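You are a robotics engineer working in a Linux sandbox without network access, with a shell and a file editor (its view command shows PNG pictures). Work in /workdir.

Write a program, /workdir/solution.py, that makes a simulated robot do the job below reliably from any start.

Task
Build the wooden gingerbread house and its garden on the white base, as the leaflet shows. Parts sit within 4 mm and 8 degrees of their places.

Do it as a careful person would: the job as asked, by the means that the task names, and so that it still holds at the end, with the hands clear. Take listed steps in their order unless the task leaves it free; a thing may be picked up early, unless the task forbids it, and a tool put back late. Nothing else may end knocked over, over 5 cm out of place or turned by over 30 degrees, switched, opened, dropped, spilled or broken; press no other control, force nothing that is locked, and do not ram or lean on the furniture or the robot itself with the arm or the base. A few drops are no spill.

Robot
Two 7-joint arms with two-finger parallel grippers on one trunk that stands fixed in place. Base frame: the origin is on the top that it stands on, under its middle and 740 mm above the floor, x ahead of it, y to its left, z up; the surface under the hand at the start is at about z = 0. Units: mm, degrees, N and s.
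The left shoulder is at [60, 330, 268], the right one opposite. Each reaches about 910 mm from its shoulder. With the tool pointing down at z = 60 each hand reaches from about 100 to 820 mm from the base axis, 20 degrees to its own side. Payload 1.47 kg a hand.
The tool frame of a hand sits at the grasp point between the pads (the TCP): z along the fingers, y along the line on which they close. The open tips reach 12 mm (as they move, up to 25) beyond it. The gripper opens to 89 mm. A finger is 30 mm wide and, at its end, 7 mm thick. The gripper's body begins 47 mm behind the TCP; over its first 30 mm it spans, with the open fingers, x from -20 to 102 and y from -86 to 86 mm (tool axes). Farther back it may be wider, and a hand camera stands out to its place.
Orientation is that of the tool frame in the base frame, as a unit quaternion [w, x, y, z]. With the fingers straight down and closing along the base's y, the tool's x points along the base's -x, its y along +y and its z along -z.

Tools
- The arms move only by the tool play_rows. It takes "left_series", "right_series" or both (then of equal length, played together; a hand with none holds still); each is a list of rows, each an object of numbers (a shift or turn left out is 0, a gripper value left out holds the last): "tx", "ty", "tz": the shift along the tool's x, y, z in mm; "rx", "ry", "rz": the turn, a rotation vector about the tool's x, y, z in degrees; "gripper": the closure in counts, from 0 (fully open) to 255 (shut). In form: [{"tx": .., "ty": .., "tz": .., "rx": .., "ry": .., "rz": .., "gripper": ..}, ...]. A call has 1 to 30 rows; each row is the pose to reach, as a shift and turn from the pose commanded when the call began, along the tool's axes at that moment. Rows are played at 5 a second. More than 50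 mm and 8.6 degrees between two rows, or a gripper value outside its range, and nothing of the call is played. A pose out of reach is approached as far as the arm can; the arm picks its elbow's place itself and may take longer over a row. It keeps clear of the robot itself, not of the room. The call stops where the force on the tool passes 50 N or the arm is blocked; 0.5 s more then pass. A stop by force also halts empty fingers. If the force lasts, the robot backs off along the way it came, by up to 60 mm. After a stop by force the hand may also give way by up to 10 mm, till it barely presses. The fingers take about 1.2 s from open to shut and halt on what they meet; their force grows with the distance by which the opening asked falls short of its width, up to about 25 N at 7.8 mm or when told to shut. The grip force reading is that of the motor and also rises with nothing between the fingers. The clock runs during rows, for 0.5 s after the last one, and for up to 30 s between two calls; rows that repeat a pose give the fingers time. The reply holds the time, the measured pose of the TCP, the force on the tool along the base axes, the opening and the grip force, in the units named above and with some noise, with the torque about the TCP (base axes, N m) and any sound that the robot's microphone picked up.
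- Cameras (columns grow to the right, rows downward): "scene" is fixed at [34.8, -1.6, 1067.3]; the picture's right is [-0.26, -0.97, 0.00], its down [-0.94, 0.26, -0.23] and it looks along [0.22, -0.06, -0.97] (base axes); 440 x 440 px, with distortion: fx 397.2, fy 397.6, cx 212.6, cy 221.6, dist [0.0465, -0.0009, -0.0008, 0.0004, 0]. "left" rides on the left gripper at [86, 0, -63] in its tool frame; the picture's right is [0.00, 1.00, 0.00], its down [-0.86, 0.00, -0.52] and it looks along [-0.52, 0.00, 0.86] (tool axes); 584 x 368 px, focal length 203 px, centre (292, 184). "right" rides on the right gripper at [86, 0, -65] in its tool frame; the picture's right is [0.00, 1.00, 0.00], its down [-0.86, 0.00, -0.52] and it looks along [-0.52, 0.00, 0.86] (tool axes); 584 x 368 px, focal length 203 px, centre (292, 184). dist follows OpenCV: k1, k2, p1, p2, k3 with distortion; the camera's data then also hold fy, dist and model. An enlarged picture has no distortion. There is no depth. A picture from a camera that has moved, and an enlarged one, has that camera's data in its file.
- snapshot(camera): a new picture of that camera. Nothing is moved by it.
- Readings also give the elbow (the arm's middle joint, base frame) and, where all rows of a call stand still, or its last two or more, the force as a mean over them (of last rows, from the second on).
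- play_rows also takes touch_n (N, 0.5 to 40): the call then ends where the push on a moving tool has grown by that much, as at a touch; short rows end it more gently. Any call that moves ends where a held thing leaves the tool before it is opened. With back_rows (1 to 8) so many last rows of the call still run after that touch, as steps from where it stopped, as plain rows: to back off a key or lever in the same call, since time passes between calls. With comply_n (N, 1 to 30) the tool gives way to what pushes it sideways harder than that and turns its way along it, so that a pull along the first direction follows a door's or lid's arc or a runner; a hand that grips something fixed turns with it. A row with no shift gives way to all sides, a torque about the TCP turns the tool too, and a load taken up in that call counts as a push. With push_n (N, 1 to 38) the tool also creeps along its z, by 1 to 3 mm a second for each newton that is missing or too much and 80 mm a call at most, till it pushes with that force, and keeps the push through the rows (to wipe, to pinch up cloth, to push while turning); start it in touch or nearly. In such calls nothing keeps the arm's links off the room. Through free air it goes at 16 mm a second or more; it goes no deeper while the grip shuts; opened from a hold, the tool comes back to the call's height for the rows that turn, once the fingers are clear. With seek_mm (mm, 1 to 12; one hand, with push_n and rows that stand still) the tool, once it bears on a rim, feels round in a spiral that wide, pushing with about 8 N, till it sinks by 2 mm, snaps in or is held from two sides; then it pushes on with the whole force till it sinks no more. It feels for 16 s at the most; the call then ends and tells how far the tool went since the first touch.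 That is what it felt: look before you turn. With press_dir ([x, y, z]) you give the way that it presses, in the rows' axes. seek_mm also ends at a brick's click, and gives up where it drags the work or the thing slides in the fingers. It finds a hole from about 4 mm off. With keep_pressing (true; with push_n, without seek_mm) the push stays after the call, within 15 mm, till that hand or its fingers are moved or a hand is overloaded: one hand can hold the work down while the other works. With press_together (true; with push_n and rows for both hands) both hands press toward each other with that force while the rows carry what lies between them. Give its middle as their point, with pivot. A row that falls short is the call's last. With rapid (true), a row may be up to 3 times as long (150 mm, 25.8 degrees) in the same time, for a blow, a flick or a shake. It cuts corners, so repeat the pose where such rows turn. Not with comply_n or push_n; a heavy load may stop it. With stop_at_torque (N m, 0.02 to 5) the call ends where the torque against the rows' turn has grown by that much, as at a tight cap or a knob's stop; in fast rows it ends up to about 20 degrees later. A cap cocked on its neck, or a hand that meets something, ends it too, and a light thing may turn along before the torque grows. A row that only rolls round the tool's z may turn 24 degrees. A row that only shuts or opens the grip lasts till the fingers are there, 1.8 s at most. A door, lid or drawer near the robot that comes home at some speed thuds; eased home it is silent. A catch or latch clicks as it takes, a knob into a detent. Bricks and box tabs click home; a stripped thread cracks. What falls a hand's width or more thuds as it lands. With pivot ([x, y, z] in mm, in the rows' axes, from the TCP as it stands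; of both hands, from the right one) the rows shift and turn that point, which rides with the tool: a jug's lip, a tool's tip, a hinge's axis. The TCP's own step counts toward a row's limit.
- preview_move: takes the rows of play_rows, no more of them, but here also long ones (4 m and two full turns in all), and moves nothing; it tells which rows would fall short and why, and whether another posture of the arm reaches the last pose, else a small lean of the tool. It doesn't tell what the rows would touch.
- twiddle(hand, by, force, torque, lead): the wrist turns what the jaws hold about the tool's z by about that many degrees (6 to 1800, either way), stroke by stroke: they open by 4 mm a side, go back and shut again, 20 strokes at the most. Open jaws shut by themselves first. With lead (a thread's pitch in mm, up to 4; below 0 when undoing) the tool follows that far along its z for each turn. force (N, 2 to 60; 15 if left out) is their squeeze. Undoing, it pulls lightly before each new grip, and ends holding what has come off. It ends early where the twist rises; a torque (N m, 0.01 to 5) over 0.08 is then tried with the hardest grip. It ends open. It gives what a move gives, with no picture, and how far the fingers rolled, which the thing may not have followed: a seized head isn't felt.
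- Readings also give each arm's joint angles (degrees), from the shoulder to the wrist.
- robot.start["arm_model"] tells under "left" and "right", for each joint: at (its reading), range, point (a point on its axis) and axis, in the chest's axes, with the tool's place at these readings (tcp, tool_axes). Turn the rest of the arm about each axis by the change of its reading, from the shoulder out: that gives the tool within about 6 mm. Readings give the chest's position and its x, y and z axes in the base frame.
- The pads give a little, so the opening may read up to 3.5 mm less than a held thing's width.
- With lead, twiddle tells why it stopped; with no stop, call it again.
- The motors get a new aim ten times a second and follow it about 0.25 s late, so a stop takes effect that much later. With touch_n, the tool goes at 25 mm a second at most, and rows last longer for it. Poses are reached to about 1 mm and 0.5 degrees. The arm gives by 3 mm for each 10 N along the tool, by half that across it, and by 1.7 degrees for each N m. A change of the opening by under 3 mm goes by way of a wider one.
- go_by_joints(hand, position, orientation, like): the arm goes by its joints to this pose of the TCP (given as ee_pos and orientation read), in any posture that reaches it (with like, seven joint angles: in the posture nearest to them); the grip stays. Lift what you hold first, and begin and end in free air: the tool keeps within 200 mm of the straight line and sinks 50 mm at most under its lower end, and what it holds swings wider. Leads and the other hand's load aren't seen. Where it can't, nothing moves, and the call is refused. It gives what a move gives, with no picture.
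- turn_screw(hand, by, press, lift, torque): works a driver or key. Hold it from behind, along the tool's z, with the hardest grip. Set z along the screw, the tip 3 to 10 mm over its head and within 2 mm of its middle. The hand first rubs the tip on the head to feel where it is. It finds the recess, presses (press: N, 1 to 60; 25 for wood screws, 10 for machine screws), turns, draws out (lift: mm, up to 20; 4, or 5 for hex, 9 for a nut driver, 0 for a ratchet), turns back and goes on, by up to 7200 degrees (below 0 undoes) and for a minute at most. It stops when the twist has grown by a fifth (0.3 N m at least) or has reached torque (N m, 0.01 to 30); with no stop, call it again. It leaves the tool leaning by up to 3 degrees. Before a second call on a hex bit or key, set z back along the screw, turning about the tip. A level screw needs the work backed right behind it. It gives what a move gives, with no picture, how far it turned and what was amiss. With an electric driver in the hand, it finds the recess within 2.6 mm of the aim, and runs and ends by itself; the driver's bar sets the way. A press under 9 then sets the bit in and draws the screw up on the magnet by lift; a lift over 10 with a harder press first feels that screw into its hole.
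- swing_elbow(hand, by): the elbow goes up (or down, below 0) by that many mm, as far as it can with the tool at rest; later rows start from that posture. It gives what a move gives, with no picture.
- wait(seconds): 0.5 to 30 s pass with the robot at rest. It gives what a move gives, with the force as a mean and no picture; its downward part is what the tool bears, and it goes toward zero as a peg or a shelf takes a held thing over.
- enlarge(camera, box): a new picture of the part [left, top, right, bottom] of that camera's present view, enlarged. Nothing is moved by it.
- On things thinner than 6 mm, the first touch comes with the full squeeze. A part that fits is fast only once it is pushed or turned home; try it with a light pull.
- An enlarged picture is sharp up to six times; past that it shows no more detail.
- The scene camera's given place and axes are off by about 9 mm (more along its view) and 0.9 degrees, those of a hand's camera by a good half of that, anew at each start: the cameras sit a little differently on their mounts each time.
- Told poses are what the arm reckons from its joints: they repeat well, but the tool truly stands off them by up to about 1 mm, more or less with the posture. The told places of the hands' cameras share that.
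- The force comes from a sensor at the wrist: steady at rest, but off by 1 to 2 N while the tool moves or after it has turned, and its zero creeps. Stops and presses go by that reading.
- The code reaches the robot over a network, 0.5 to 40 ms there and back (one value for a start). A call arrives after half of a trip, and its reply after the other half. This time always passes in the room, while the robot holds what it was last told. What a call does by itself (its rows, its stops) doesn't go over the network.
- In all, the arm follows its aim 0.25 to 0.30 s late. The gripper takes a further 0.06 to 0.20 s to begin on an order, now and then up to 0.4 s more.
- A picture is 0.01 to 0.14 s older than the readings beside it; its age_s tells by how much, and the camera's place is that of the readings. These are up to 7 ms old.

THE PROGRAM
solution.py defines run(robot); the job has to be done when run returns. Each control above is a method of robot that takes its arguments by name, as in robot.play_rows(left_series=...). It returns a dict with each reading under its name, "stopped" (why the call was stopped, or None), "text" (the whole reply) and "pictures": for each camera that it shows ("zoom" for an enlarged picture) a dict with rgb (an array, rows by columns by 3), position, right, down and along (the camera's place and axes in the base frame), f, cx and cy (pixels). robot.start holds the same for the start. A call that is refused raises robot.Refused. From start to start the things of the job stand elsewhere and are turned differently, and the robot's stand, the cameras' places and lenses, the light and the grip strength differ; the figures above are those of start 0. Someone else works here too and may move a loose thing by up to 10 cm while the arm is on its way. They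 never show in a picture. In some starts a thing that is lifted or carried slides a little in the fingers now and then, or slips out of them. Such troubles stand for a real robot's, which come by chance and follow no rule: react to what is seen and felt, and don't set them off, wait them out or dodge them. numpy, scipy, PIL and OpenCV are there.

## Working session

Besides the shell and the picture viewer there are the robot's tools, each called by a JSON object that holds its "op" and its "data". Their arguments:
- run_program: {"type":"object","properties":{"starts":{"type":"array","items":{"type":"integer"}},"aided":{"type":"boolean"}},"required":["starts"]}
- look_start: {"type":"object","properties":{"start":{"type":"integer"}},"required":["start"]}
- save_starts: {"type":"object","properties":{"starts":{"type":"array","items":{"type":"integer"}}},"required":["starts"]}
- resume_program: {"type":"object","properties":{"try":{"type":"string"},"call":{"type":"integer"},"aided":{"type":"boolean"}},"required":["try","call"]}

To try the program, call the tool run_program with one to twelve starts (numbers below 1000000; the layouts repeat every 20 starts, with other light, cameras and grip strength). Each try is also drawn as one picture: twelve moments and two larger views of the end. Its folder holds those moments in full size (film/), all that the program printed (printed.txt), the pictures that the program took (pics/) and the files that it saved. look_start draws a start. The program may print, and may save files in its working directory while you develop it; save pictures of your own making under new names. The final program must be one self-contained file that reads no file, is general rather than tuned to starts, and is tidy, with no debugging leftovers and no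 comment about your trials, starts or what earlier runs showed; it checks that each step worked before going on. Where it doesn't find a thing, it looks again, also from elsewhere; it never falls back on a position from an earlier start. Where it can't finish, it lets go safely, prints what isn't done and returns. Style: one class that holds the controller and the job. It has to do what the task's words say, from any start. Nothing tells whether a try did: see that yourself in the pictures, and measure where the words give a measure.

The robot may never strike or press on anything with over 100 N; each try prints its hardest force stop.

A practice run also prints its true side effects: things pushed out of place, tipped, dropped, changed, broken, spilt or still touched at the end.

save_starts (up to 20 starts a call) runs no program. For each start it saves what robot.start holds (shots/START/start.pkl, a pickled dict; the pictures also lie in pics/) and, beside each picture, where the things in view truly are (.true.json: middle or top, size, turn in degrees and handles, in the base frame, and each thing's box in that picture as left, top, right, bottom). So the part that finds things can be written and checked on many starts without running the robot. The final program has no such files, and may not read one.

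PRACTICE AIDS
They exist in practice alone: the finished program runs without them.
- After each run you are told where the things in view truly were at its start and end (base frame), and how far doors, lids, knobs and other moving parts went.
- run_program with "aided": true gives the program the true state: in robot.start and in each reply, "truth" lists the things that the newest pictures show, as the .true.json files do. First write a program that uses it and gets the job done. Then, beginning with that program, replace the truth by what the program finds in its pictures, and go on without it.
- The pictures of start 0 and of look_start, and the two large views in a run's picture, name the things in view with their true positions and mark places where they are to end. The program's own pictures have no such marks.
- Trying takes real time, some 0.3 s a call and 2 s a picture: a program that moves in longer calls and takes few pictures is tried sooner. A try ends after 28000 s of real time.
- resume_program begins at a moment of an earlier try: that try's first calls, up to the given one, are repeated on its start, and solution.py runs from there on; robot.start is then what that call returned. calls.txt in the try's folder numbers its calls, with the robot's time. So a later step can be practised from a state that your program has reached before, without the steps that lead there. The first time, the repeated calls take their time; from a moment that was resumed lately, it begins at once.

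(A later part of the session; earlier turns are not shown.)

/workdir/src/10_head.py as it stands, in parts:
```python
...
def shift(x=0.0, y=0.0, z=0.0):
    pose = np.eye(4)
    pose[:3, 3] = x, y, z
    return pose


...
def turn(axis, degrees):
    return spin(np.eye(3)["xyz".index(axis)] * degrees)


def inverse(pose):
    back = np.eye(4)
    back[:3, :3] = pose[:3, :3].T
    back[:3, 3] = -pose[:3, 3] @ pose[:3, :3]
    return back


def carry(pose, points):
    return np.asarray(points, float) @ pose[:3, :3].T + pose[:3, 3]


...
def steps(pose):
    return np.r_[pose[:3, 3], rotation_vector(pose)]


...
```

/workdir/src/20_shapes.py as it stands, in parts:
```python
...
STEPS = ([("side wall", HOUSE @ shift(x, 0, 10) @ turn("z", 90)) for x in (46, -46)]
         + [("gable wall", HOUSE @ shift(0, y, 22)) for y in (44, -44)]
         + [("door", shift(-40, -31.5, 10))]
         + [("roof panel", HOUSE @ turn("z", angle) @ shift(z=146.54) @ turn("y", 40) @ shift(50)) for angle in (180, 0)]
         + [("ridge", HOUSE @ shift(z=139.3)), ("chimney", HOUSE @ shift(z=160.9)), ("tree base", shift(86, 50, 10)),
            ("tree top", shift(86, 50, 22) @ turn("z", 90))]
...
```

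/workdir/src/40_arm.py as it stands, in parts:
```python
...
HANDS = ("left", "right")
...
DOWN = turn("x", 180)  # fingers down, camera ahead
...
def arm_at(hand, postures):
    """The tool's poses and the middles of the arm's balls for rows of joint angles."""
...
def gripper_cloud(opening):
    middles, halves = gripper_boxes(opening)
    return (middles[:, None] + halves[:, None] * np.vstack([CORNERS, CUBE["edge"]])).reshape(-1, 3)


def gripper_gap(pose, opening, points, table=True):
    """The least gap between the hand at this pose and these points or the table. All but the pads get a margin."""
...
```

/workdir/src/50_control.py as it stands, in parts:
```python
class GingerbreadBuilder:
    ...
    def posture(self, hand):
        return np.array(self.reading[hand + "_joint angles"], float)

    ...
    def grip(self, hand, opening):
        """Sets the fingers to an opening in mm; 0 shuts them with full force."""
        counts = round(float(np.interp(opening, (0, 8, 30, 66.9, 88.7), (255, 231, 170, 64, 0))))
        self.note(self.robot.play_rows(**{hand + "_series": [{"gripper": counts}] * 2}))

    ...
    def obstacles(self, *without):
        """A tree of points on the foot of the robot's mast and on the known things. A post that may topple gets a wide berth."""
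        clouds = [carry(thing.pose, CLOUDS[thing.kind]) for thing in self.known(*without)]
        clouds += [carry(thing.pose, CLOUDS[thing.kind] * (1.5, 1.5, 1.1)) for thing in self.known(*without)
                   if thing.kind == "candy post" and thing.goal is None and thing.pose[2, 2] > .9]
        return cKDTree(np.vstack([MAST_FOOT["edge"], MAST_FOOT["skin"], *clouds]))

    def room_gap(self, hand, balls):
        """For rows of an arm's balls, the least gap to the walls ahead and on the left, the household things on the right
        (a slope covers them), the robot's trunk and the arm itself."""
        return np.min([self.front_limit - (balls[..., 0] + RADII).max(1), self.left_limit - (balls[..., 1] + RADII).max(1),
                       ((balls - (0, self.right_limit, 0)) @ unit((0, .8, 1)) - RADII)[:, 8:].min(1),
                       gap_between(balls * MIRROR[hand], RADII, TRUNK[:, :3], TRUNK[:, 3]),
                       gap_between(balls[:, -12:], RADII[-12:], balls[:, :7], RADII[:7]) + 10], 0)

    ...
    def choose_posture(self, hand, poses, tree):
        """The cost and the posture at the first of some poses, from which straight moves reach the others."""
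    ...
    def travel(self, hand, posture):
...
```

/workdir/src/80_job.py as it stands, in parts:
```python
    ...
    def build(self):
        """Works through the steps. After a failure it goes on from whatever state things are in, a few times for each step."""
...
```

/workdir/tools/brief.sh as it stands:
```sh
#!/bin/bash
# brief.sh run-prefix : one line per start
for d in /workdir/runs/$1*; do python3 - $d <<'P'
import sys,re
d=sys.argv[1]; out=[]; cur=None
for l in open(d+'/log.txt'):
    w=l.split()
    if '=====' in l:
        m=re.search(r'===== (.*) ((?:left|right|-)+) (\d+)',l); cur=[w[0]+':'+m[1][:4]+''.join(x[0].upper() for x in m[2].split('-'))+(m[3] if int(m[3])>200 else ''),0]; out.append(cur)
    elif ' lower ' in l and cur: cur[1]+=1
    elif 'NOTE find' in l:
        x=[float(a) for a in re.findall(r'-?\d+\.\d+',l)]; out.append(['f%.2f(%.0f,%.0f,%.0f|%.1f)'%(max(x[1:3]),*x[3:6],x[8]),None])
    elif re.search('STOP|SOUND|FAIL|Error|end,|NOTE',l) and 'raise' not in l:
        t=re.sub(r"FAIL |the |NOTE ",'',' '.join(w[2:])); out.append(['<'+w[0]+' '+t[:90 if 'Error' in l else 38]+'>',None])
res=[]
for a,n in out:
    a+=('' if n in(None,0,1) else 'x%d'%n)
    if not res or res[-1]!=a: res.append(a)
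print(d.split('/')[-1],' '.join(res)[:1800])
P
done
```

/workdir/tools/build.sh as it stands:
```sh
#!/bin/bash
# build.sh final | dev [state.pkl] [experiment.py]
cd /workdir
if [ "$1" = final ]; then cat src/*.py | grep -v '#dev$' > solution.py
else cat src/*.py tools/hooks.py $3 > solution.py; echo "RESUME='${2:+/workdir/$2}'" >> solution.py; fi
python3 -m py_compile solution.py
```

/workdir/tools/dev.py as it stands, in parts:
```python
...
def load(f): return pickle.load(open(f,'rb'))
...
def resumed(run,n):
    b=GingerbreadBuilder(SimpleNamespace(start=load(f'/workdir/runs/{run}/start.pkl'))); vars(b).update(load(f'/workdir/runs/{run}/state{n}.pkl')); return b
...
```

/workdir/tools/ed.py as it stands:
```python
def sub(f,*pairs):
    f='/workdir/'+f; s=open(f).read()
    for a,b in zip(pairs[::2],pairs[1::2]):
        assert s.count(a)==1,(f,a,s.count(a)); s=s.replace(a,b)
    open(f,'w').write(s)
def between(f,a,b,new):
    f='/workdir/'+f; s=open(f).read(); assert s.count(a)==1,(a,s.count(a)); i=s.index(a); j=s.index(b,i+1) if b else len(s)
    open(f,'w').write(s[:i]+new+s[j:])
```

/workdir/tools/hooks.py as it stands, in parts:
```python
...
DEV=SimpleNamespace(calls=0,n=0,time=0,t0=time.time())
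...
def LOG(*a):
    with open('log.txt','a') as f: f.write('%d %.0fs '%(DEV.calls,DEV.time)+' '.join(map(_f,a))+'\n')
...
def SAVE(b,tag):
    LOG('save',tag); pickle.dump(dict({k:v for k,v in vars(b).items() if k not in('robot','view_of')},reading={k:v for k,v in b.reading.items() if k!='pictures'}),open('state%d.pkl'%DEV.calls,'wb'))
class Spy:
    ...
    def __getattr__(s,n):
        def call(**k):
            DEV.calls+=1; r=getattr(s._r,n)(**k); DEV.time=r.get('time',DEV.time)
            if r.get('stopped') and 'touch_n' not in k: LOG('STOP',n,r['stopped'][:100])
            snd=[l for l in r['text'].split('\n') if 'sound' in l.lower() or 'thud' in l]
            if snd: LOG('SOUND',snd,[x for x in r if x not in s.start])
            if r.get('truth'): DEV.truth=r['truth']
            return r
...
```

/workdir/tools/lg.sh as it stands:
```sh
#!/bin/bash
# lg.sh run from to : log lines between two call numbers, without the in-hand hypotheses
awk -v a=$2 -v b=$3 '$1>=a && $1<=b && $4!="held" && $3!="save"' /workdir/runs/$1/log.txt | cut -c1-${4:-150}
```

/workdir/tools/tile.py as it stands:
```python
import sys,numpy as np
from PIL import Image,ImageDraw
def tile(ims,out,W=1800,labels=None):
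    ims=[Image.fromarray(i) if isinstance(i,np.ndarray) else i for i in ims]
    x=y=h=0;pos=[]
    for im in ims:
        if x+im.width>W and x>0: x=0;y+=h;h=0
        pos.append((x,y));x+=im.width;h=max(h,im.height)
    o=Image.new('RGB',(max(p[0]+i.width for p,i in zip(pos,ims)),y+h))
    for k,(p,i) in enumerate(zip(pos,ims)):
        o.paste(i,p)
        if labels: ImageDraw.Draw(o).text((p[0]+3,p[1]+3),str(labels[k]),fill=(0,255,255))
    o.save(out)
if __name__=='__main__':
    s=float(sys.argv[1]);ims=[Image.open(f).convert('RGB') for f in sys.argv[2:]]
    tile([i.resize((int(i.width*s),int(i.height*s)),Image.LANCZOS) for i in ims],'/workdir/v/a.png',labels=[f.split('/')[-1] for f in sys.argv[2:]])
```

{"op": "run_program", "data": {"starts": [149,150,153,156]}}

```text
start 149: the program ran to its end; ended at 928 s after 639 calls; force stops 0; side effects: none; picture: runs/036_start149/film.png
truly, at the start (base frame, mm): snow base middle [355.0, 130.0, 11.0], turned -90.0 degrees; side wall middle [323.0, 454.0, 54.0], turned -89.0 degrees; side wall middle [255.0, 454.0, 54.0], turned -89.0 degrees; gable wall middle [459.0, 456.0, 72.0], turned -89.0 degrees; gable wall middle [391.0, 455.0, 72.0], turned -89.0 degrees; roof panel middle [180.0, -149.0, 19.0], turned -21.0 degrees; roof panel middle [425.0, -92.0, 33.0], turned -90.0 degrees; icing ridge middle [400.0, -185.0, 29.0], turned -90.0 degrees; chimney middle [183.0, -275.0, 11.0], turned 58.0 degrees; toy door middle [257.0, 317.0, 42.0], turned -89.0 degrees; tree base middle [393.0, 318.0, 43.0], turned -89.0 degrees; tree top middle [461.0, 319.0, 51.0], turned -89.0 degrees; cookie figure middle [325.0, 318.0, 50.0], turned -89.0 degrees; candy post middle [207.0, 70.0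, 30.0], turned 100.0 degrees; candy post middle [244.0, -316.0, 30.0], turned 104.0 degrees; gingerbread house leaflet middle [627.0, 144.0, 133.0], turned -91.0 degrees
truly, at the end (base frame, mm): snow base middle [355.0, 130.0, 11.0], turned -90.0 degrees; side wall middle [380.0, 216.0, 54.0], turned 180.0 degrees; side wall middle [380.0, 124.0, 54.0], turned 180.0 degrees; gable wall middle [336.0, 170.0, 84.0], turned -90.0 degrees; gable wall middle [424.0, 170.0, 84.0], turned 90.0 degrees; roof panel middle [381.0, 123.0, 124.0], turned 90.0 degrees; roof panel middle [381.0, 217.0, 124.0], turned -90.0 degrees; icing ridge middle [381.0, 170.0, 158.0], turned -90.0 degrees; chimney middle [380.0, 170.0, 177.0], turned 0.0 degrees; toy door middle [323.0, 170.0, 42.0], turned 90.0 degrees; tree base middle [405.0, 44.0, 43.0], turned 90.0 degrees; tree top middle [406.0, 44.0, 63.0], turned 1.0 degrees; cookie figure middle [297.0, 52.0, 50.0], turned 90.0 degrees; candy post middle [281.0, 122.0, 40.0], turned -159.0 degrees; candy post middle [281.0, 218.0, 40.0], turned -70.0 degrees; wall board middle [358.0, 403.0, 11.0], turned -89.0 degrees
The house and its garden are built.

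start 150: the program ran to its end; ended at 923 s after 650 calls; force stops 0; side effects: none; picture: runs/036_start150/film.png
truly, at the start (base frame, mm): snow base middle [207.0, -48.0, 11.0], turned 3.0 degrees; side wall middle [325.0, 258.0, 54.0], turned -89.0 degrees; side wall middle [257.0, 257.0, 54.0], turned -89.0 degrees; gable wall middle [461.0, 261.0, 72.0], turned -89.0 degrees; gable wall middle [393.0, 260.0, 72.0], turned -89.0 degrees; roof panel middle [285.0, -292.0, 33.0], turned -90.0 degrees; roof panel middle [440.0, -124.0, 13.0], turned -62.0 degrees; icing ridge middle [490.0, -376.0, 23.0], turned 0.0 degrees; chimney middle [325.0, -521.0, 11.0], turned -10.0 degrees; toy door middle [260.0, 120.0, 42.0], turned -89.0 degrees; tree base middle [396.0, 123.0, 43.0], turned -89.0 degrees; tree top middle [464.0, 124.0, 51.0], turned -89.0 degrees; cookie figure middle [328.0, 121.0, 50.0], turned -89.0 degrees; candy post middle [291.0, -423.0, 40.0], turned 149.0 degrees; candy post middle [167.0, -279.0, 30.0], turned 148.0 degrees; wall board middle [360.0, 207.0, 11.0], turned -89.0 degrees
truly, at the end (base frame, mm): snow base middle [207.0, -48.0, 11.0], turned 3.0 degrees; side wall middle [211.0, -23.0, 54.0], turned -87.0 degrees; side wall middle [119.0, -28.0, 54.0], turned 93.0 degrees; gable wall middle [163.0, 19.0, 84.0], turned 3.0 degrees; gable wall middle [168.0, -69.0, 84.0], turned -177.0 degrees; roof panel middle [119.0, -28.0, 124.0], turned -177.0 degrees; roof panel middle [213.0, -23.0, 124.0], turned 3.0 degrees; icing ridge middle [166.0, -25.0, 158.0], turned -177.0 degrees; chimney middle [166.0, -25.0, 177.0], turned -88.0 degrees; toy door middle [169.0, -81.0, 42.0], turned -176.0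 degrees; tree base middle [290.0, 7.0, 43.0], turned -176.0 degrees; tree top middle [290.0, 7.0, 63.0], turned -86.0 degrees; cookie figure middle [288.0, -101.0, 50.0], turned 3.0 degrees; candy post middle [123.0, -127.0, 40.0], turned 103.0 degrees; candy post middle [219.0, -121.0, 40.0], turned 76.0 degrees; wall board middle [360.0, 207.0, 11.0], turned -89.0 degrees
The house and its garden are built.

start 153: the program ran to its end; ended at 1012 s after 698 calls; force stops 0; side effects: none; picture: runs/036_start153/film.png
truly, at the start (base frame, mm): snow base middle [273.0, -87.0, 11.0], turned -167.0 degrees; side wall middle [272.0, 247.0, 54.0], turned -88.0 degrees; side wall middle [204.0, 244.0, 54.0], turned -88.0 degrees; gable wall middle [408.0, 252.0, 72.0], turned -88.0 degrees; gable wall middle [340.0, 249.0, 72.0], turned -88.0 degrees; roof panel middle [235.0, -292.0, 33.0], turned -90.0 degrees; roof panel middle [375.0, -292.0, 33.0], turned -90.0 degrees; icing ridge middle [260.0, -525.0, 19.0], turned 83.0 degrees; toy door middle [209.0, 107.0, 42.0], turned -88.0 degrees; tree base middle [344.0, 112.0, 43.0], turned -88.0 degrees; tree top middle [412.0, 115.0, 51.0], turned -88.0 degrees; cookie figure middle [276.0, 110.0, 50.0], turned -88.0 degrees; candy post middle [323.0, -455.0, 40.0], turned 107.0 degrees; candy post middle [150.0, -499.0, 30.0], turned 107.0 degrees; gingerbread house leaflet middle [578.0, -92.0, 133.0], turned -89.0 degrees; roof board middle [305.0, -360.0, 11.0], turned -90.0 degrees
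truly, at the end (base frame, mm): snow base middle [273.0, -87.0, 11.0], turned -167.0 degrees; side wall middle [273.0, -113.0, 54.0], turned -77.0 degrees; side wall middle [363.0, -92.0, 54.0], turned -77.0 degrees; gable wall middle [309.0, -59.0, 84.0], turned -167.0 degrees; gable wall middle [329.0, -145.0, 84.0], turned -167.0 degrees; roof panel middle [273.0, -112.0, 124.0], turned 13.0 degrees; roof panel middle [364.0, -92.0, 124.0], turned 13.0 degrees; icing ridge middle [319.0, -102.0, 158.0], turned -167.0 degrees; chimney middle [318.0, -102.0, 177.0], turned -78.0 degrees; toy door middle [306.0, -47.0, 42.0], turned 13.0 degrees; tree base middle [200.0, -155.0, 43.0], turned 13.0 degrees; tree top middle [201.0, -154.0, 63.0], turned -77.0 degrees; cookie figure middle [184.0, -48.0, 50.0], turned 13.0 degrees; candy post middle [342.0, 4.0, 40.0], turned -155.0 degrees; candy post middle [249.0, -17.0, 40.0], turned -99.0 degrees; wall board middle [307.0, 196.0, 11.0], turned -88.0 degrees
Trouble: the hand met something on its way to the chimney
Trouble: the hand met something on its way to the chimney
The house and its garden are built.

start 156: the program ran to its end; ended at 983 s after 675 calls; force stops 0; side effects: none; picture: runs/036_start156/film.png
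truly, at the start (base frame, mm): snow base middle [266.0, 75.0, 11.0], turned -94.0 degrees; side wall middle [279.0, 416.0, 54.0], turned -94.0 degrees; side wall middle [211.0, 420.0, 54.0], turned -94.0 degrees; gable wall middle [415.0, 407.0, 72.0], turned -94.0 degrees; gable wall middle [347.0, 411.0, 72.0], turned -94.0 degrees; roof panel middle [106.0, -175.0, 18.0], turned -24.0 degrees; roof panel middle [375.0, -142.0, 33.0], turned -90.0 degrees; icing ridge middle [350.0, -234.0, 29.0], turned -90.0 degrees; chimney middle [328.0, -370.0, 11.0], turned -173.0 degrees; toy door middle [203.0, 283.0, 42.0], turned -94.0 degrees; tree base middle [338.0, 275.0, 43.0], turned -94.0 degrees; tree top middle [406.0, 270.0, 51.0], turned -94.0 degrees; cookie figure middle [270.0, 279.0, 50.0], turned -94.0 degrees; candy post middle [257.0, -187.0, 40.0], turned 74.0 degrees; candy post middle [254.0, -281.0, 40.0], turned 70.0 degrees; gingerbread house leaflet middle [580.0, 80.0, 133.0], turned -90.0 degrees
truly, at the end (base frame, mm): snow base middle [266.0, 75.0, 11.0], turned -94.0 degrees; side wall middle [297.0, 159.0, 54.0], turned 176.0 degrees; side wall middle [291.0, 67.0, 54.0], turned 176.0 degrees; gable wall middle [338.0, 110.0, 84.0], turned 86.0 degrees; gable wall middle [251.0, 116.0, 84.0], turned 86.0 degrees; roof panel middle [291.0, 67.0, 124.0], turned -94.0 degrees; roof panel middle [298.0, 160.0, 124.0], turned -94.0 degrees; icing ridge middle [295.0, 113.0, 158.0], turned -94.0 degrees; chimney middle [295.0, 114.0, 177.0], turned 175.0 degrees; toy door middle [237.0, 116.0, 42.0], turned 86.0 degrees; tree base middle [310.0, -15.0, 43.0], turned 86.0 degrees; tree top middle [311.0, -14.0, 63.0], turned 176.0 degrees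; cookie figure middle [203.0, 1.0, 50.0], turned 86.0 degrees; candy post middle [199.0, 168.0, 40.0], turned -55.0 degrees; candy post middle [191.0, 72.0, 40.0], turned -137.0 degrees; wall board middle [310.0, 362.0, 11.0], turned -94.0 degrees
Trouble: the side wall slipped out of the fingers
Trouble: the gable wall slipped out of the fingers
The house and its garden are built.
```

```bash
cd /workdir; ls runs/035_start150 runs/035_start150/film; ls runs/035_start150/pics | tail -30 | tr '\n' ' '; cat $(ls runs/035_start150/pics/*.json | tail -1); tools/brief.sh 036
```

```text
runs/035_start150:
calls.txt
film
film.png
pics
printed.txt
solution.py

runs/035_start150/film:
00_0s.png
01_19s.png
02_47s.png
03_67s.png
04_114s.png
05_138s.png
06_173s.png
07_208s.png
08_246s.png
09_297s.png
10_376s.png
11_426s.png
190_zoom.json 190_zoom.png 202_right.json 202_right.png 203_zoom.json 203_zoom.png 204_zoom.json 204_zoom.png 205_zoom.json 205_zoom.png 206_zoom.json 206_zoom.png 211_zoom.json 211_zoom.png 214_zoom.json 214_zoom.png 218_left.json 218_left.png 219_zoom.json 219_zoom.png 220_zoom.json 220_zoom.png 221_zoom.json 221_zoom.png 222_zoom.json 222_zoom.png 225_zoom.json 225_zoom.png 228_zoom.json 228_zoom.png {"position": [242.8, -63.7, 253.1], "right": [-0.4073, -0.9134, 0.0008], "down": [-0.782, 0.3491, 0.5164], "along": [-0.4719, 0.2097, -0.8564], "f": 425.1, "cx": 304.3, "cy": 275.1, "age_s": 0.112}036_start149 f0.68(244,-316,29|1.0) f0.65(182,-275,10|0.0) 82:sideL 116:sideL 152:gablL 187:gablL 222:doorL 257:roofL 292:roofL 324:ridgLx2 359:chimRLR910 <402 refused left [24.50 -10.90 7.80 145.80> 442:treeLx4 485:treeL 520:candR 557:candRx2 594:figuL <639 end, real 1593 s>
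036_start150 f0.86(490,-376,22|1.0) f0.76(167,-279,30|1.0) f0.73(291,-423,40|1.0) f0.76(324,-521,10|-0.0) 110:sideR 146:sideL 184:gablL 219:gablL 254:doorLx6 304:roofL 340:roofR 373:ridgR 410:chimR231x2 445:treeLx10 503:treeL 536:candR 570:candL 606:figuL <650 end, real 1547 s>
036_start153 f0.83(260,-525,18|1.0) f0.57(323,-454,39|1.0) f0.75(151,-499,29|1.0) f0.24(229,-513,12|-0.3) f0.64(324,-455,40|1.0) f0.75(144,-428,15|1.0) 141:sideR 177:sideL 212:gablR 248:gablL 284:doorR 318:roofR 353:roofL 389:ridgR 425:chimR <439 hand met something on its way to chimn> f0.75(144,-429,15|1.0) 452:chimR <466 hand met something on its way to chimn> f0.73(144,-429,15|1.0) 479:chimR229 512:treeR 548:treeR 584:candR 619:candR 656:figuR <698 end, real 1675 s>
036_start156 f0.68(257,-187,39|1.0) f0.76(254,-281,38|1.0) f0.69(328,-370,9|0.0) 95:sideL <116 STOP go_by_joints stopped (left hand):> <116 side wall slipped out of fingers> f0.87(212,432,60|1.0) 130:sideL 164:sideL 200:gablL 235:gablL <252 gable wall slipped out of fingers> f0.89(347,412,72|1.0) 266:gablL 302:doorR 339:roofL 375:roofL 413:ridgL 447:chimR244 482:treeR 518:treeL 554:candL 588:candRx3 628:figuL <675 end, real 1685 s>
```

View /workdir/runs/035_start150/film.png

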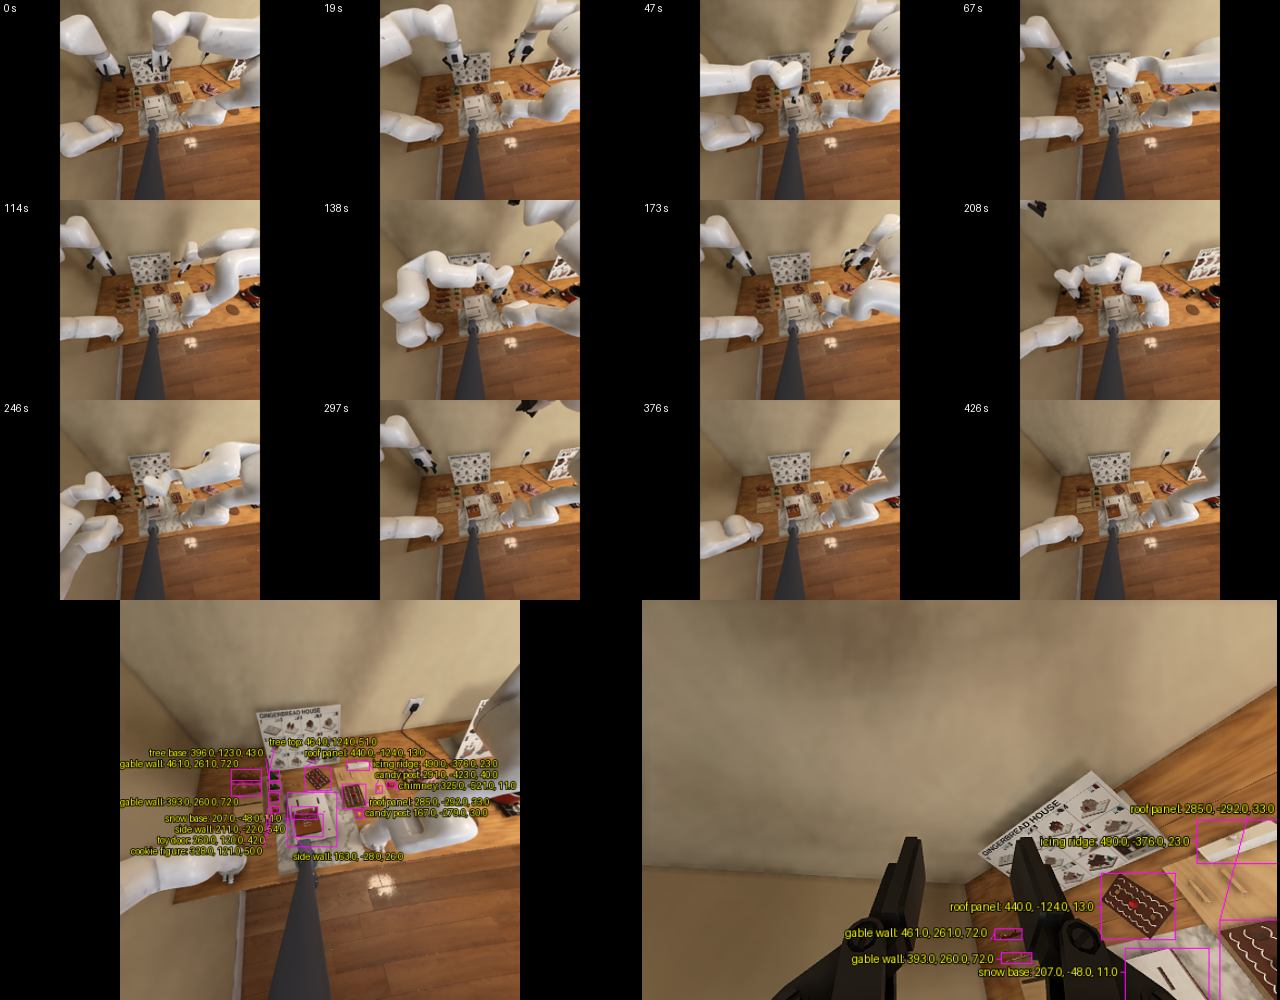

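View /workdir/runs/035_start149/film.png

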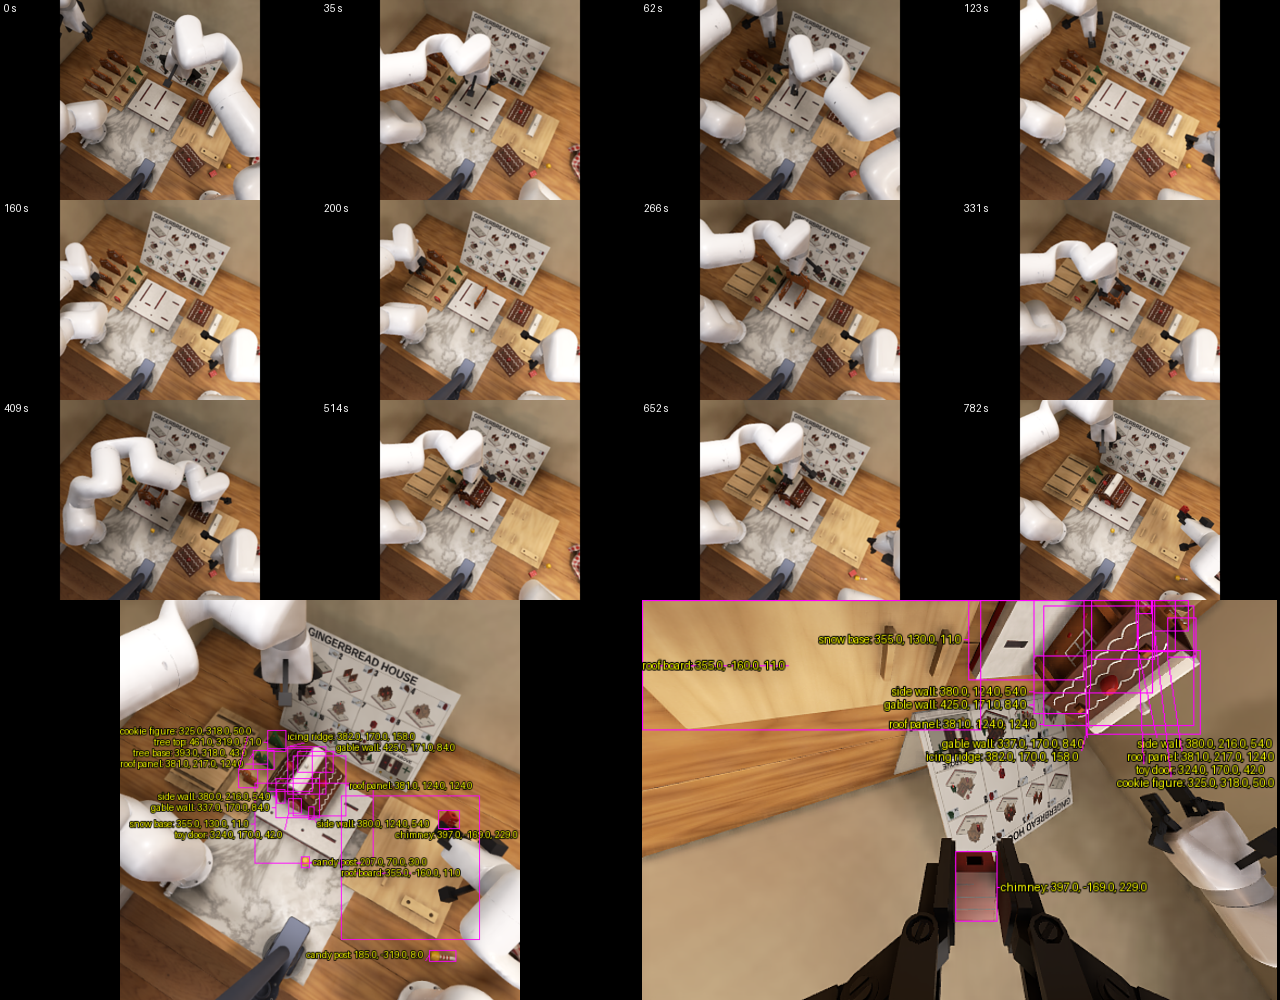

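```bash
cd /workdir && ls runs/035_start150/pics | grep png | tr '\n' ' ' | sed 's/.png//g; s/_zoom//g'; echo; grep -n "enlarge\|snap" runs/035_start150/calls.txt | cut -d: -f1 | tr '\n' ' '; cat > /tmp/x1.py <<'E'
def experiment(b):
    b.aim=dict(b.tool); print({h:b.posture(h) for h in HANDS})
    p=[t for t in b.things if t.kind=='side wall' and t.goal is None][0]; p.pose=None; p.last_place=np.array([163,-28,26.])
    SAVE(b,'x')
    global STEPS; STEPS=STEPS[:3]
    b.build()
E
python3 - <<'E'
exec(open('/workdir/tools/ed.py').read())
sub('tools/hooks.py','''            DEV.calls+=1; r=getattr(s._r,n)(**k); DEV.time=r.get('time',DEV.time)
''','''            try: r=getattr(s._r,n)(**k)
            except s.Refused as e: LOG('REFUSAL',n,str(e)[:400]); raise
            DEV.calls+=1; DEV.time=r.get('time',DEV.time); DEV.stop=r.get('stopped')
''',"and 'touch_n' not in k: LOG('STOP',n,r['stopped'][:100])","and ('touch_n' not in k or 'touch' not in r['stopped']): LOG('STOP',n,r['stopped'][:200])")
E
tools/build.sh dev runs/036_start150/state146.pkl /tmp/x1.py
```

```text
000_left 000_right 000_scene 006_right 007 008 009 010 013_right 014 015 016 017 023_left 024 025 026 027 030_left 031 032 033 034 038 042 045 049 054 058 061 065 069_right 070 071 072 073 077 081 085_right 086 087 088 089 094 098 103_right 104 105 106 107 111 114 118_right 119 120 121 122 125 129 136 139 143 153 158 159 160 168 169 174 177 180 190 202_right 203 204 205 206 211 214 218_left 219 220 221 222 225 228 
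5 6 7 8 9 12 13 14 15 16 20 21 22 23 24 27 28 29 30 31 34 37 40 43 47 50 53 56 59 60 61 62 63 66 69 72 73 74 75 76 80 83 87 88 89 90 91 94 97 100 101 102 103 104 107 110 116 119 122 131 136 137 138 145 146 150 153 156 165 176 177 178 179 180 184 187 190 191 192 193 194 197 200 
```

{"op": "resume_program", "data": {"try": "035_start150", "call": 171}}

```text
start 150: the program ran to its end; ended at 468 s after 123 calls; force stops 0; side effects: none; picture: runs/037_start150/film.png
truly, at the start (base frame, mm): snow base middle [207.0, -48.0, 11.0], turned 3.0 degrees; side wall middle [325.0, 258.0, 54.0], turned -89.0 degrees; side wall middle [257.0, 257.0, 54.0], turned -89.0 degrees; gable wall middle [461.0, 261.0, 72.0], turned -89.0 degrees; gable wall middle [393.0, 260.0, 72.0], turned -89.0 degrees; roof panel middle [285.0, -292.0, 33.0], turned -90.0 degrees; roof panel middle [440.0, -124.0, 13.0], turned -62.0 degrees; icing ridge middle [490.0, -376.0, 23.0], turned 0.0 degrees; chimney middle [325.0, -521.0, 11.0], turned -10.0 degrees; toy door middle [260.0, 120.0, 42.0], turned -89.0 degrees; tree base middle [396.0, 123.0, 43.0], turned -89.0 degrees; tree top middle [464.0, 124.0, 51.0], turned -89.0 degrees; cookie figure middle [328.0, 121.0, 50.0], turned -89.0 degrees; candy post middle [291.0, -423.0, 40.0], turned 149.0 degrees; candy post middle [167.0, -279.0, 30.0], turned 148.0 degrees; wall board middle [360.0, 207.0, 11.0], turned -89.0 degrees
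truly, at the end (base frame, mm): snow base middle [207.0, -48.0, 11.0], turned 3.0 degrees; side wall middle [211.0, -22.0, 54.0], turned -87.0 degrees; side wall middle [119.0, -28.0, 54.0], turned -86.0 degrees; gable wall middle [163.0, 19.0, 84.0], turned 4.0 degrees; gable wall middle [393.0, 260.0, 72.0], turned -89.0 degrees; roof panel middle [285.0, -292.0, 33.0], turned -90.0 degrees; roof panel middle [440.0, -124.0, 13.0], turned -62.0 degrees; icing ridge middle [490.0, -376.0, 23.0], turned 0.0 degrees; chimney middle [325.0, -521.0, 11.0], turned -10.0 degrees; toy door middle [260.0, 120.0, 42.0], turned -89.0 degrees; tree base middle [396.0, 123.0, 43.0], turned -89.0 degrees; tree top middle [464.0, 124.0, 51.0], turned -89.0 degrees; cookie figure middle [328.0, 121.0, 50.0], turned -89.0 degrees; candy post middle [291.0, -423.0, 40.0], turned 149.0 degrees; candy post middle [167.0, -279.0, 30.0], turned 148.0 degrees; wall board middle [360.0, 207.0, 11.0], turned -89.0 degrees
{'left': array([ 78.2, -22.6,   2.3, 128.2,   0.6,  74.4,  -6.6]), 'right': array([-61. , -14.9,   0.9, 118. ,   0.4,  77.1, -30.4])}
The house and its garden are built.
```

```bash
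cd /workdir && tools/brief.sh 037; grep -h REFUSAL runs/037*/log.txt | cut -c1-300; grep -c refused runs/03[46]*/log.txt | tr '\n' ' '
```

```text
037_start150 f0.91(162,-28,26|0.0) 163:sideRL503 <219 STOP play_rows stopped in row 17 (left> 225:gablL <254 STOP play_rows stopped in row 10 (left> <269 end, real 499 s>
runs/034_start116/log.txt:0 runs/034_start117/log.txt:0 runs/034_start118/log.txt:0 runs/034_start119/log.txt:0 runs/034_start120/log.txt:0 runs/034_start122/log.txt:0 runs/034_start124/log.txt:0 runs/034_start127/log.txt:0 runs/034_start128/log.txt:1 runs/034_start129/log.txt:0 runs/034_start130/log.txt:0 runs/034_start134/log.txt:0 runs/036_start149/log.txt:1 runs/036_start150/log.txt:0 runs/036_start153/log.txt:0 runs/036_start156/log.txt:0 
```

{"op": "resume_program", "data": {"try": "035_start150", "call": 205}}

```text
start 150: the program ran to its end; ended at 394 s after 41 calls; force stops 0; side effects: none; picture: runs/038_start150/film.png
truly, at the start (base frame, mm): snow base middle [207.0, -48.0, 11.0], turned 3.0 degrees; side wall middle [325.0, 258.0, 54.0], turned -89.0 degrees; side wall middle [257.0, 257.0, 54.0], turned -89.0 degrees; gable wall middle [461.0, 261.0, 72.0], turned -89.0 degrees; gable wall middle [393.0, 260.0, 72.0], turned -89.0 degrees; roof panel middle [285.0, -292.0, 33.0], turned -90.0 degrees; roof panel middle [440.0, -124.0, 13.0], turned -62.0 degrees; icing ridge middle [490.0, -376.0, 23.0], turned 0.0 degrees; chimney middle [325.0, -521.0, 11.0], turned -10.0 degrees; toy door middle [260.0, 120.0, 42.0], turned -89.0 degrees; tree base middle [396.0, 123.0, 43.0], turned -89.0 degrees; tree top middle [464.0, 124.0, 51.0], turned -89.0 degrees; cookie figure middle [328.0, 121.0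, 50.0], turned -89.0 degrees; candy post middle [291.0, -423.0, 40.0], turned 149.0 degrees; candy post middle [167.0, -279.0, 30.0], turned 148.0 degrees; wall board middle [360.0, 207.0, 11.0], turned -89.0 degrees
truly, at the end (base frame, mm): snow base middle [207.0, -48.0, 11.0], turned 3.0 degrees; side wall middle [211.0, -22.0, 54.0], turned -87.0 degrees; side wall middle [163.0, -28.0, 26.0], turned 93.0 degrees; gable wall middle [461.0, 261.0, 72.0], turned -89.0 degrees; gable wall middle [393.0, 260.0, 72.0], turned -89.0 degrees; roof panel middle [285.0, -292.0, 33.0], turned -90.0 degrees; roof panel middle [440.0, -124.0, 13.0], turned -62.0 degrees; icing ridge middle [490.0, -376.0, 23.0], turned 0.0 degrees; chimney middle [325.0, -521.0, 11.0], turned -10.0 degrees; toy door middle [260.0, 120.0, 42.0], turned -89.0 degrees; tree base middle [396.0, 123.0, 43.0], turned -89.0 degrees; tree top middle [464.0, 124.0, 51.0], turned -89.0 degrees; cookie figure middle [328.0, 121.0, 50.0], turned -89.0 degrees; candy post middle [291.0, -423.0, 40.0], turned 149.0 degrees; candy post middle [167.0, -279.0, 30.0], turned 148.0 degrees; wall board middle [360.0, 207.0, 11.0], turned -89.0 degrees
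{'left': array([ 34.6, -48.2,  -0.9, 128.6,  60.9,  15.6, -56.6]), 'right': array([ 85.2, -26. , -20.5,  68.1, 122.4, -78.3, -91. ])}
Trouble: there is no free way for the right arm
Trouble: there is no free way for the right arm
Trouble: there is no free way for the right arm
Trouble: there is no free way for the right arm
Trouble: there is no free way for the right arm
Trouble: there is no free way for the right arm
Trouble: there is no free way for the right arm
Trouble: there is no free way for the right arm
The hands couldn't be withdrawn: there is no free way for the right arm
Not done: side wall, gable wall
```

```bash
cd /workdir && grep -h "STOP" runs/037*/log.txt | cut -c1-300;  cut -c1-330 runs/038*/log.txt | head -12; python3 - <<'E'
exec(open('/workdir/tools/dev.py').read())
b=resumed('038_start150',147); 
for h in HANDS:
    P,B=arm_at(h,b.posture(h)); print(h,b.posture(h),P[0][:3],b.room_gap(h,B))
print(b.front_limit,b.left_limit,b.right_limit)
E
```

```text
219 397s STOP play_rows stopped in row 17 (left hand): the force on the tool changed by as much as was asked; the commanded pose now lies on the row's line, as far along as the tool got
254 447s STOP play_rows stopped in row 10 (left hand): the force on the tool changed by as much as was asked; the commanded pose now lies on the row's line, as far along as the tool got
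147 367s save x
148 368s STOP play_rows stopped in row 2 (left hand): the arm was blocked (forearm on something outside); the commanded pose is now the measured one
148 368s save step
149 370s REFUSAL go_by_joints it found no way there; nothing moved
149 370s NOTE refused right [85.20 -26.00 -20.50 68.10 122.50 -78.30 -91.00] [78.70 -34.13 -15.23 104.99 73.44 -41.44 -32.00] [11.80 -15.10 -1.50 118.00 -0.50 77.00 -55.50]
150 374s REFUSAL go_by_joints it found no way there; nothing moved
150 374s NOTE refused right [85.20 -26.00 -20.50 68.10 122.50 -78.30 -91.00] [109.12 -44.29 -33.51 130.87 26.53 -29.63 -2.00] [-9.40 -35.00 -0.40 118.10 -1.40 25.00 -54.50]
150 374s REFUSAL go_by_joints it found no way there; nothing moved
150 374s NOTE refused right [85.20 -26.00 -20.50 68.10 122.50 -78.30 -91.00] [86.43 -42.25 -20.45 124.00 57.55 -50.15 -18.00] [-9.40 -35.00 -0.40 118.10 -1.40 25.00 -54.50]
150 374s REFUSAL go_by_joints it found no way there; nothing moved
150 374s NOTE refused right [85.20 -26.00 -20.50 68.10 122.50 -78.30 -91.00] [91.27 -47.30 -25.71 136.92 47.72 -57.53 -10.00] [-9.40 -35.00 -0.40 118.10 -1.40 25.00 -54.50]
150 374s FAIL there is no free way for the right arm 
left [ 34.6 -48.2  -0.9 128.6  60.9  15.6 -56.6] [[  0.02  -0.74   0.67 393.94]
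 [  0.07  -0.67  -0.74 117.74]
 [  1.     0.06   0.03 682.18]] [-53.87]
right [ 85.2 -26.  -20.5  68.1 122.4 -78.3 -91. ] [[   0.33   -0.19    0.93  399.27]
 [  -0.8    -0.58    0.17 -270.79]
 [   0.51   -0.79   -0.34  706.34]] [243.21]
755.0 495.0 -643.5967651365171
```

```bash
cd /workdir && python3 - <<'E'
exec(open('/workdir/tools/dev.py').read())
import re
Q=[]
for d in sorted(glob.glob('runs/03[0-7]*')):
    S=sorted(glob.glob(d+'/state*.pkl'),key=lambda f:int(f.split('state')[1][:-4]))
    if not S: continue
    st=load(S[-1])
    for h in HANDS:
        for q in st.get('trail',{}).get(h,[]): Q.append((d[5:],h,q))
print(len(Q)); A=np.array([q for _,_,q in Q]); print(np.percentile(A,[0,.2,1,50,99,99.8,100],axis=0).round())
for d,h,q in Q:
    if q[5]<5: print(d,h,q.round(),arm_at(h,q)[0][0,:3,3].round())
print('refused')
for d in sorted(glob.glob('runs/03[0-7]*')):
    if not glob.glob(d+'/log.txt'): continue
    for l in [l for l in open(d+'/log.txt') if 'NOTE refused' in l][:2]:
        x=np.array([float(a) for a in re.findall(r'-?\d+\.\d+',l)]).reshape(3,7); print(d[5:],l.split()[4],*x.round().astype(int))
E
```

```text
5641
[[-110.  -93.  -95.   49. -125.  -89. -169.]
 [ -89.  -81.  -65.   60.  -66.  -71. -162.]
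 [ -60.  -68.  -30.   68.  -29.   25. -144.]
 [  21.  -15.    0.  128.    0.   67.    5.]
 [  89.   41.   53.  172.   61.  104.  155.]
 [ 114.   49.   88.  178.  105.  115.  164.]
 [ 140.   79.  105.  179.  125.  153.  169.]]
030_start3 left [ -84.  -61.   39.  143. -112.  -50.   42.] [435. 401. 320.]
030_start3 left [-107.  -63.   63.  158. -124.  -74.   17.] [260. 366. 125.]
030_start3 left [-107.  -63.   63.  158. -124.  -74.   92.] [260. 366. 125.]
030_start3 left [-110.  -68.   61.  156. -125.  -81.   90.] [262. 367. 143.]
030_start3 left [-107.  -63.   63.  158. -124.  -74.   17.] [260. 366. 125.]
030_start3 left [ -84.  -61.   39.  143. -112.  -50.   42.] [435. 401. 320.]
030_start3 left [-90. -51.  74. 154. -66. -40.  88.] [514. 335. 165.]
030_start3 left [-74. -42.  80. 148. -12. -12.  84.] [588. 283. 247.]
033_start109 right [ 41. -52. -19. 134.  29.  -7. -66.] [ 462. -301.  695.]
033_start109 right [ 92. -76. -45. 147.  99. -63.  66.] [ 444. -297.  291.]
033_start109 right [116. -93. -67. 165. 124. -89. 136.] [ 186. -274.  103.]
033_start109 right [114. -91. -65. 166. 125. -87. 134.] [ 185. -276.  103.]
033_start109 right [114. -92. -65. 166. 125. -87. 134.] [ 185. -276.  103.]
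033_start109 right [114. -92. -66. 166. 125. -87. 134.] [ 185. -277.  103.]
033_start109 right [114. -91. -65. 167. 125. -87. 134.] [ 185. -276.  103.]
033_start109 right [113. -92. -65. 167. 124. -87. 134.] [ 185. -277.  103.]
033_start109 right [114. -92. -65. 166. 124. -87. 134.] [ 186. -277.  103.]
033_start109 right [114. -91. -65. 166. 125. -86. 134.] [ 185. -276.  103.]
refused
030_start0 right [-66  75 105 140 -19  64   9] [-50   0  85  77   1 121  16] [-105  -36   82  138   81  126 -118]
030_start0 right [-82  58 104 135   6  74  21] [-15 -11  43  98  39 128  -4] [-105  -36   82  138   81  126 -118]
032_start80 right [ -6 -44   0 176   0  71  -2] [ -9 -35  -1 173  -6  71  -6] [  0 -15   0 118   0  77  58]
032_start80 right [ -7 -46  -1 169  -4  85  -5] [ -9 -35  -1 173  -6  71  -6] [  0 -15   0 118   0  77  58]
032_start87 right [ 65 -14   4 102   1 100  34] [ 84  -5   0 122   0  63 -50] [ 10 -15   0 118   0  77  62]
032_start87 right [ 70  -9   6 112   1  82  -8] [ 84  -5   0 122   0  63 -50] [ 10 -15   0 118   0  77  62]
034_start128 right [  59   30  -79  145  108   55 -129] [ -9 -10 -51 102 -15 121 -21] [ 10 -15   0 118   0  77 -78]
036_start149 left [  24  -11    8  146   70   40 -112] [ 73   2 -39 140 109  58  38] [  8 -15   2 118   1  77  71]
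```

```bash
cd /workdir && tools/lg.sh 036_start153 425 500 170 | grep -v " site \|anyhow"; python3 - <<'E'
exec(open('/workdir/tools/dev.py').read())
for n in (439,466,512):
    b=resumed('036_start153',n); print(n,[q.round() for q in b.trail['right'][-4:]]); print(b.posture('right'),b.reading['text'][:300])
E
awk '$1>325' runs/035_start149/calls.txt | sed 's/ s / /; s/go_by_joints/G/; s/play_rows/P/; s/enlarge/E/; s/wait/w/' | tr '\n' ';'
```

```text
425 635s #128 look ridge 0.90(0.90 0.99) n383 [-0.23 -0.25 0.04 0.49 -0.11 0.05]
425 635s placed ridge [-0.20 -0.09 0.04 0.49 -0.11 0.05]
425 635s ===== chimney right 144.42 [3.77 0.00 33.06 178.46 0.00 -23.49]
432 648s #129 look chimney 0.77(0.77 0.86) n341 [0.51 0.58 0.03 -0.12 -0.09 -0.56]
435 650s #130 look chimney 0.78(0.78 0.90) n480 [0.01 0.02 0.08 0.06 0.10 0.06]
439 658s FAIL the hand met something on its way to the chimney 
452 673s NOTE find chimney 0.42 0.75 0.00 [144.00 -428.58 15.29] [0.01 0.01 1.00]
452 673s ===== chimney right 178.52 [3.77 0.00 33.06 178.46 0.00 -23.49]
459 690s #133 look chimney 0.78(0.78 0.86) n320 [0.34 0.33 0.51 -0.25 0.45 0.60]
462 692s #134 look chimney 0.78(0.78 0.89) n460 [-0.07 0.10 -0.12 -0.12 0.05 -0.09]
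466 701s FAIL the hand met something on its way to the chimney 
479 715s NOTE find chimney 0.43 0.73 0.00 [143.97 -428.57 15.38] [0.01 0.00 1.00]
479 715s ===== chimney right 229.94 [3.11 0.00 37.61 173.87 -0.00 46.59]
486 730s #137 look chimney 0.77(0.85 0.68) n272 [-0.09 -0.42 0.46 -0.02 0.07 -0.16]
489 732s #138 look chimney 0.79(0.81 0.76) n397 [-0.05 0.13 0.03 -0.05 0.01 0.14]
494 741s grasp [0.60 0.26 0.29 -0.13 -0.08 0.11] F[-0.2, 0.0, 0.0] M[0.0, -0.01, 0.0] w22.1
498 744s hold [0.24 0.34 0.17 0.00 0.01 -0.05]
439 [array([-42., -33.,  -2., 161.,  -2.,  51., -36.]), array([ 40., -26.,   1., 135.,   1.,  71., -62.]), array([-11., -59., -44., 172., -33.,  78., 105.]), array([-11., -59., -44., 172., -33.,  78.,  30.])]
[-11.7 -59.4 -42.9 171.3 -31.9  78.5  30. ] time: 658.3
left_ee_pos: [456.1, 260.2, 316.0]
left_orientation: [0.0, -0.267, 0.964, 0.0]
left_force: [1.1, -0.3, 0.3]
left_moment: [0.05, 0.16, 0.0]
left_width: 59.5
left_grip_force: 0.1
left_joint angles: [10.4, -15.0, -0.3, 118.0, -0.1, 77.0, -138.9]
left_elbow: [35.0, 334.8, 564.9]
right_ee_pos
466 [array([-12., -78.,   0., 176.,   0.,  82.,  50.]), array([-12., -78.,   0., 176.,   0.,  82., -50.]), array([ -8., -64., -48., 172., -37.,  81., 109.]), array([ -8., -64., -48., 172., -37.,  81.,  34.])]
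[ -8.9 -60.9 -45.4 170.8 -33.9  80.   32.1] time: 700.7
left_ee_pos: [456.0, 260.2, 316.0]
left_orientation: [0.0, -0.267, 0.964, 0.0]
left_force: [1.1, -0.3, 0.2]
left_moment: [0.05, 0.15, 0.01]
left_width: 59.5
left_grip_force: 0.1
left_joint angles: [10.4, -15.0, -0.3, 118.0, -0.1, 77.0, -138.9]
left_elbow: [35.0, 334.8, 564.9]
right_ee_po
512 [array([-13., -78.,   0., 176.,   0.,  82., -50.]), array([ -8., -31., -44., 161., -17.,  75., -87.]), array([  -8.,  -31.,  -44.,  161.,  -17.,   75., -162.]), array([ 23., -34.,  -1., 144.,  31.,  68., -92.])]
[ 24.2 -32.6  -2.7 147.9  30.1  63.4 -93.9] time: 761.6
left_ee_pos: [456.0, 260.2, 316.0]
left_orientation: [0.0, -0.267, 0.964, 0.0]
left_force: [0.8, -0.2, -0.1]
left_mean force: [0.84, -0.23, -0.07]
left_moment: [0.04, 0.12, 0.01]
left_width: 59.5
left_grip_force: 0.0
left_joint angles: [10.4, -15.0, -0.3, 118.0, -0.1, 77.0, -138.9]
left_
326 485.1 P;327 487.2 G;328 490.1 G;329 491.1 w;330 491.1 E;331 493.9 G;332 494.9 w;333 494.9 E;334 496.1 P;335 497.1 w;336 497.1 E;337 497.9 P;338 499.6 P;339 502.9 P;340 504.5 P;341 505.5 w;342 507.1 P;343 508.0 P;344 509.0 w;345 509.1 E;346 512.6 G;347 514.1 P;348 515.2 w;349 515.2 E;350 515.2 E;351 515.5 E;352 516.8 P;353 521.0 P;354 522.1 P;355 523.9 P;356 525.7 P;357 526.7 w;358 526.7 E;359 526.8 E;360 537.0 P;361 538.9 G;362 539.9 w;363 539.9 E;364 542.6 G;365 543.6 w;366 543.7 E;367 544.8 P;368 545.8 w;369 545.8 E;370 546.6 P;371 548.2 P;372 550.6 P;373 552.8 P;374 558.2 G;375 559.2 w;376 559.2 snapshot;377 559.3 E;378 559.3 E;379 559.3 E;380 559.4 E;381 565.0 G;382 566.0 w;383 566.0 E;384 569.4 G;385 570.4 w;386 570.5 E;387 584.1 P;388 586.0 G;389 587.0 w;390 587.0 E;391 589.7 G;392 590.7 w;393 590.7 E;394 591.8 P;395 592.8 w;396 592.8 E;397 593.7 P;398 595.3 P;399 597.9 P;400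 600.1 P;401 605.3 G;402 606.3 w;403 606.3 snapshot;404 606.4 E;405 606.4 E;406 606.4 E;407 606.5 E;408 612.0 G;409 613.0 w;410 613.0 E;411 616.2 G;412 617.3 w;413 617.3 E;414 629.8 P;415 631.7 G;416 632.7 w;417 632.8 E;418 635.0 G;419 636.5 G;420 637.5 w;421 637.5 E;422 638.6 P;423 639.6 w;424 639.7 E;425 640.5 P;426 642.1 P;427 644.5 P;428 646.7 P;429 651.8 G;430 652.8 w;431 652.8 snapshot;432 652.9 E;433 652.9 E;434 652.9 E;435 653.0 E;436 658.7 G;437 659.7 w;438 659.8 E;439 663.1 G;440 664.1 w;441 664.1 E;442 679.9 P;443 682.0 G;444 685.7 G;445 686.7 w;446 686.7 E;447 688.6 P;448 689.6 w;449 689.6 E;450 690.4 P;451 692.0 P;452 695.1 P;453 697.3 P;454 700.5 G;455 702.9 G;456 703.9 w;457 704.0 snapshot;458 704.0 E;459 704.0 E;460 704.1 E;461 704.1 E;462 709.7 G;463 710.8 w;464 710.8 E;465 714.1 G;466 715.1 w;467 715.2 E;468 738.3 P;469 741.2 G;470 743.7 G;471 745.3 G;472 746.3 w;473 746.3 E;474 747.4 P;475 748.4 w;476 748.4 E;477 749.2 P;478 750.8 P;479 753.8 P;480 755.4 P;481 756.4 w;482 757.9 P;483 758.9 P;484 763.1 G;
```

```bash
cd /workdir && cat > /tmp/x2.py <<'E'
def experiment(b):
    out=[]; rnd=np.random.default_rng(1); h='right'; tree=b.obstacles(); b.right_limit=-900; b.grip(h,42)
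    for i in range(140):
        th=rnd.uniform(-50,40); yaw=rnd.uniform(-180,180); lean=rnd.choice([0,0,15,30,45]); side=rnd.uniform(-120,120); z=rnd.choice([20,45,70])
        R=turn('z',th+side)@turn('y',lean)@turn('z',yaw)@DOWN
        at=lambda r,z: shift(60+r*np.cos(np.radians(th)),-330+r*np.sin(np.radians(th)),z)@R
        P=[at(200,150),at(200,z),at(165,z)]
        c,q=b.choose_posture(h,P,tree)
        if q is None or q[5]<0 or gripper_gap(at(200,150),42,np.zeros((0,3)))<10 or carry(at(200,150),gripper_cloud(42))[:,2].min()<85: continue
        try: b.barred={k:[] for k in HANDS}; b.travel(h,q)
        except RuntimeError as e: LOG('FAIL',e); continue
        poses=[at(r,z) for r in range(200,80,-4)]
        rows=[dict(zip(("tx","ty","tz","rx","ry","rz"),steps(inverse(b.aim[h])@p).tolist())) for p in poses]
        r=b.robot.preview_move(right_series=rows)
        out.append((b.posture(h),poses,{k:v for k,v in r.items() if k!='pictures'}))
        pickle.dump(out,open('prev.pkl','wb'))
    print(len(out)); print(out[0][2]); print(out[1][2]['text'])
E
tools/build.sh dev "" /tmp/x2.py
```

```text
(no output)
```

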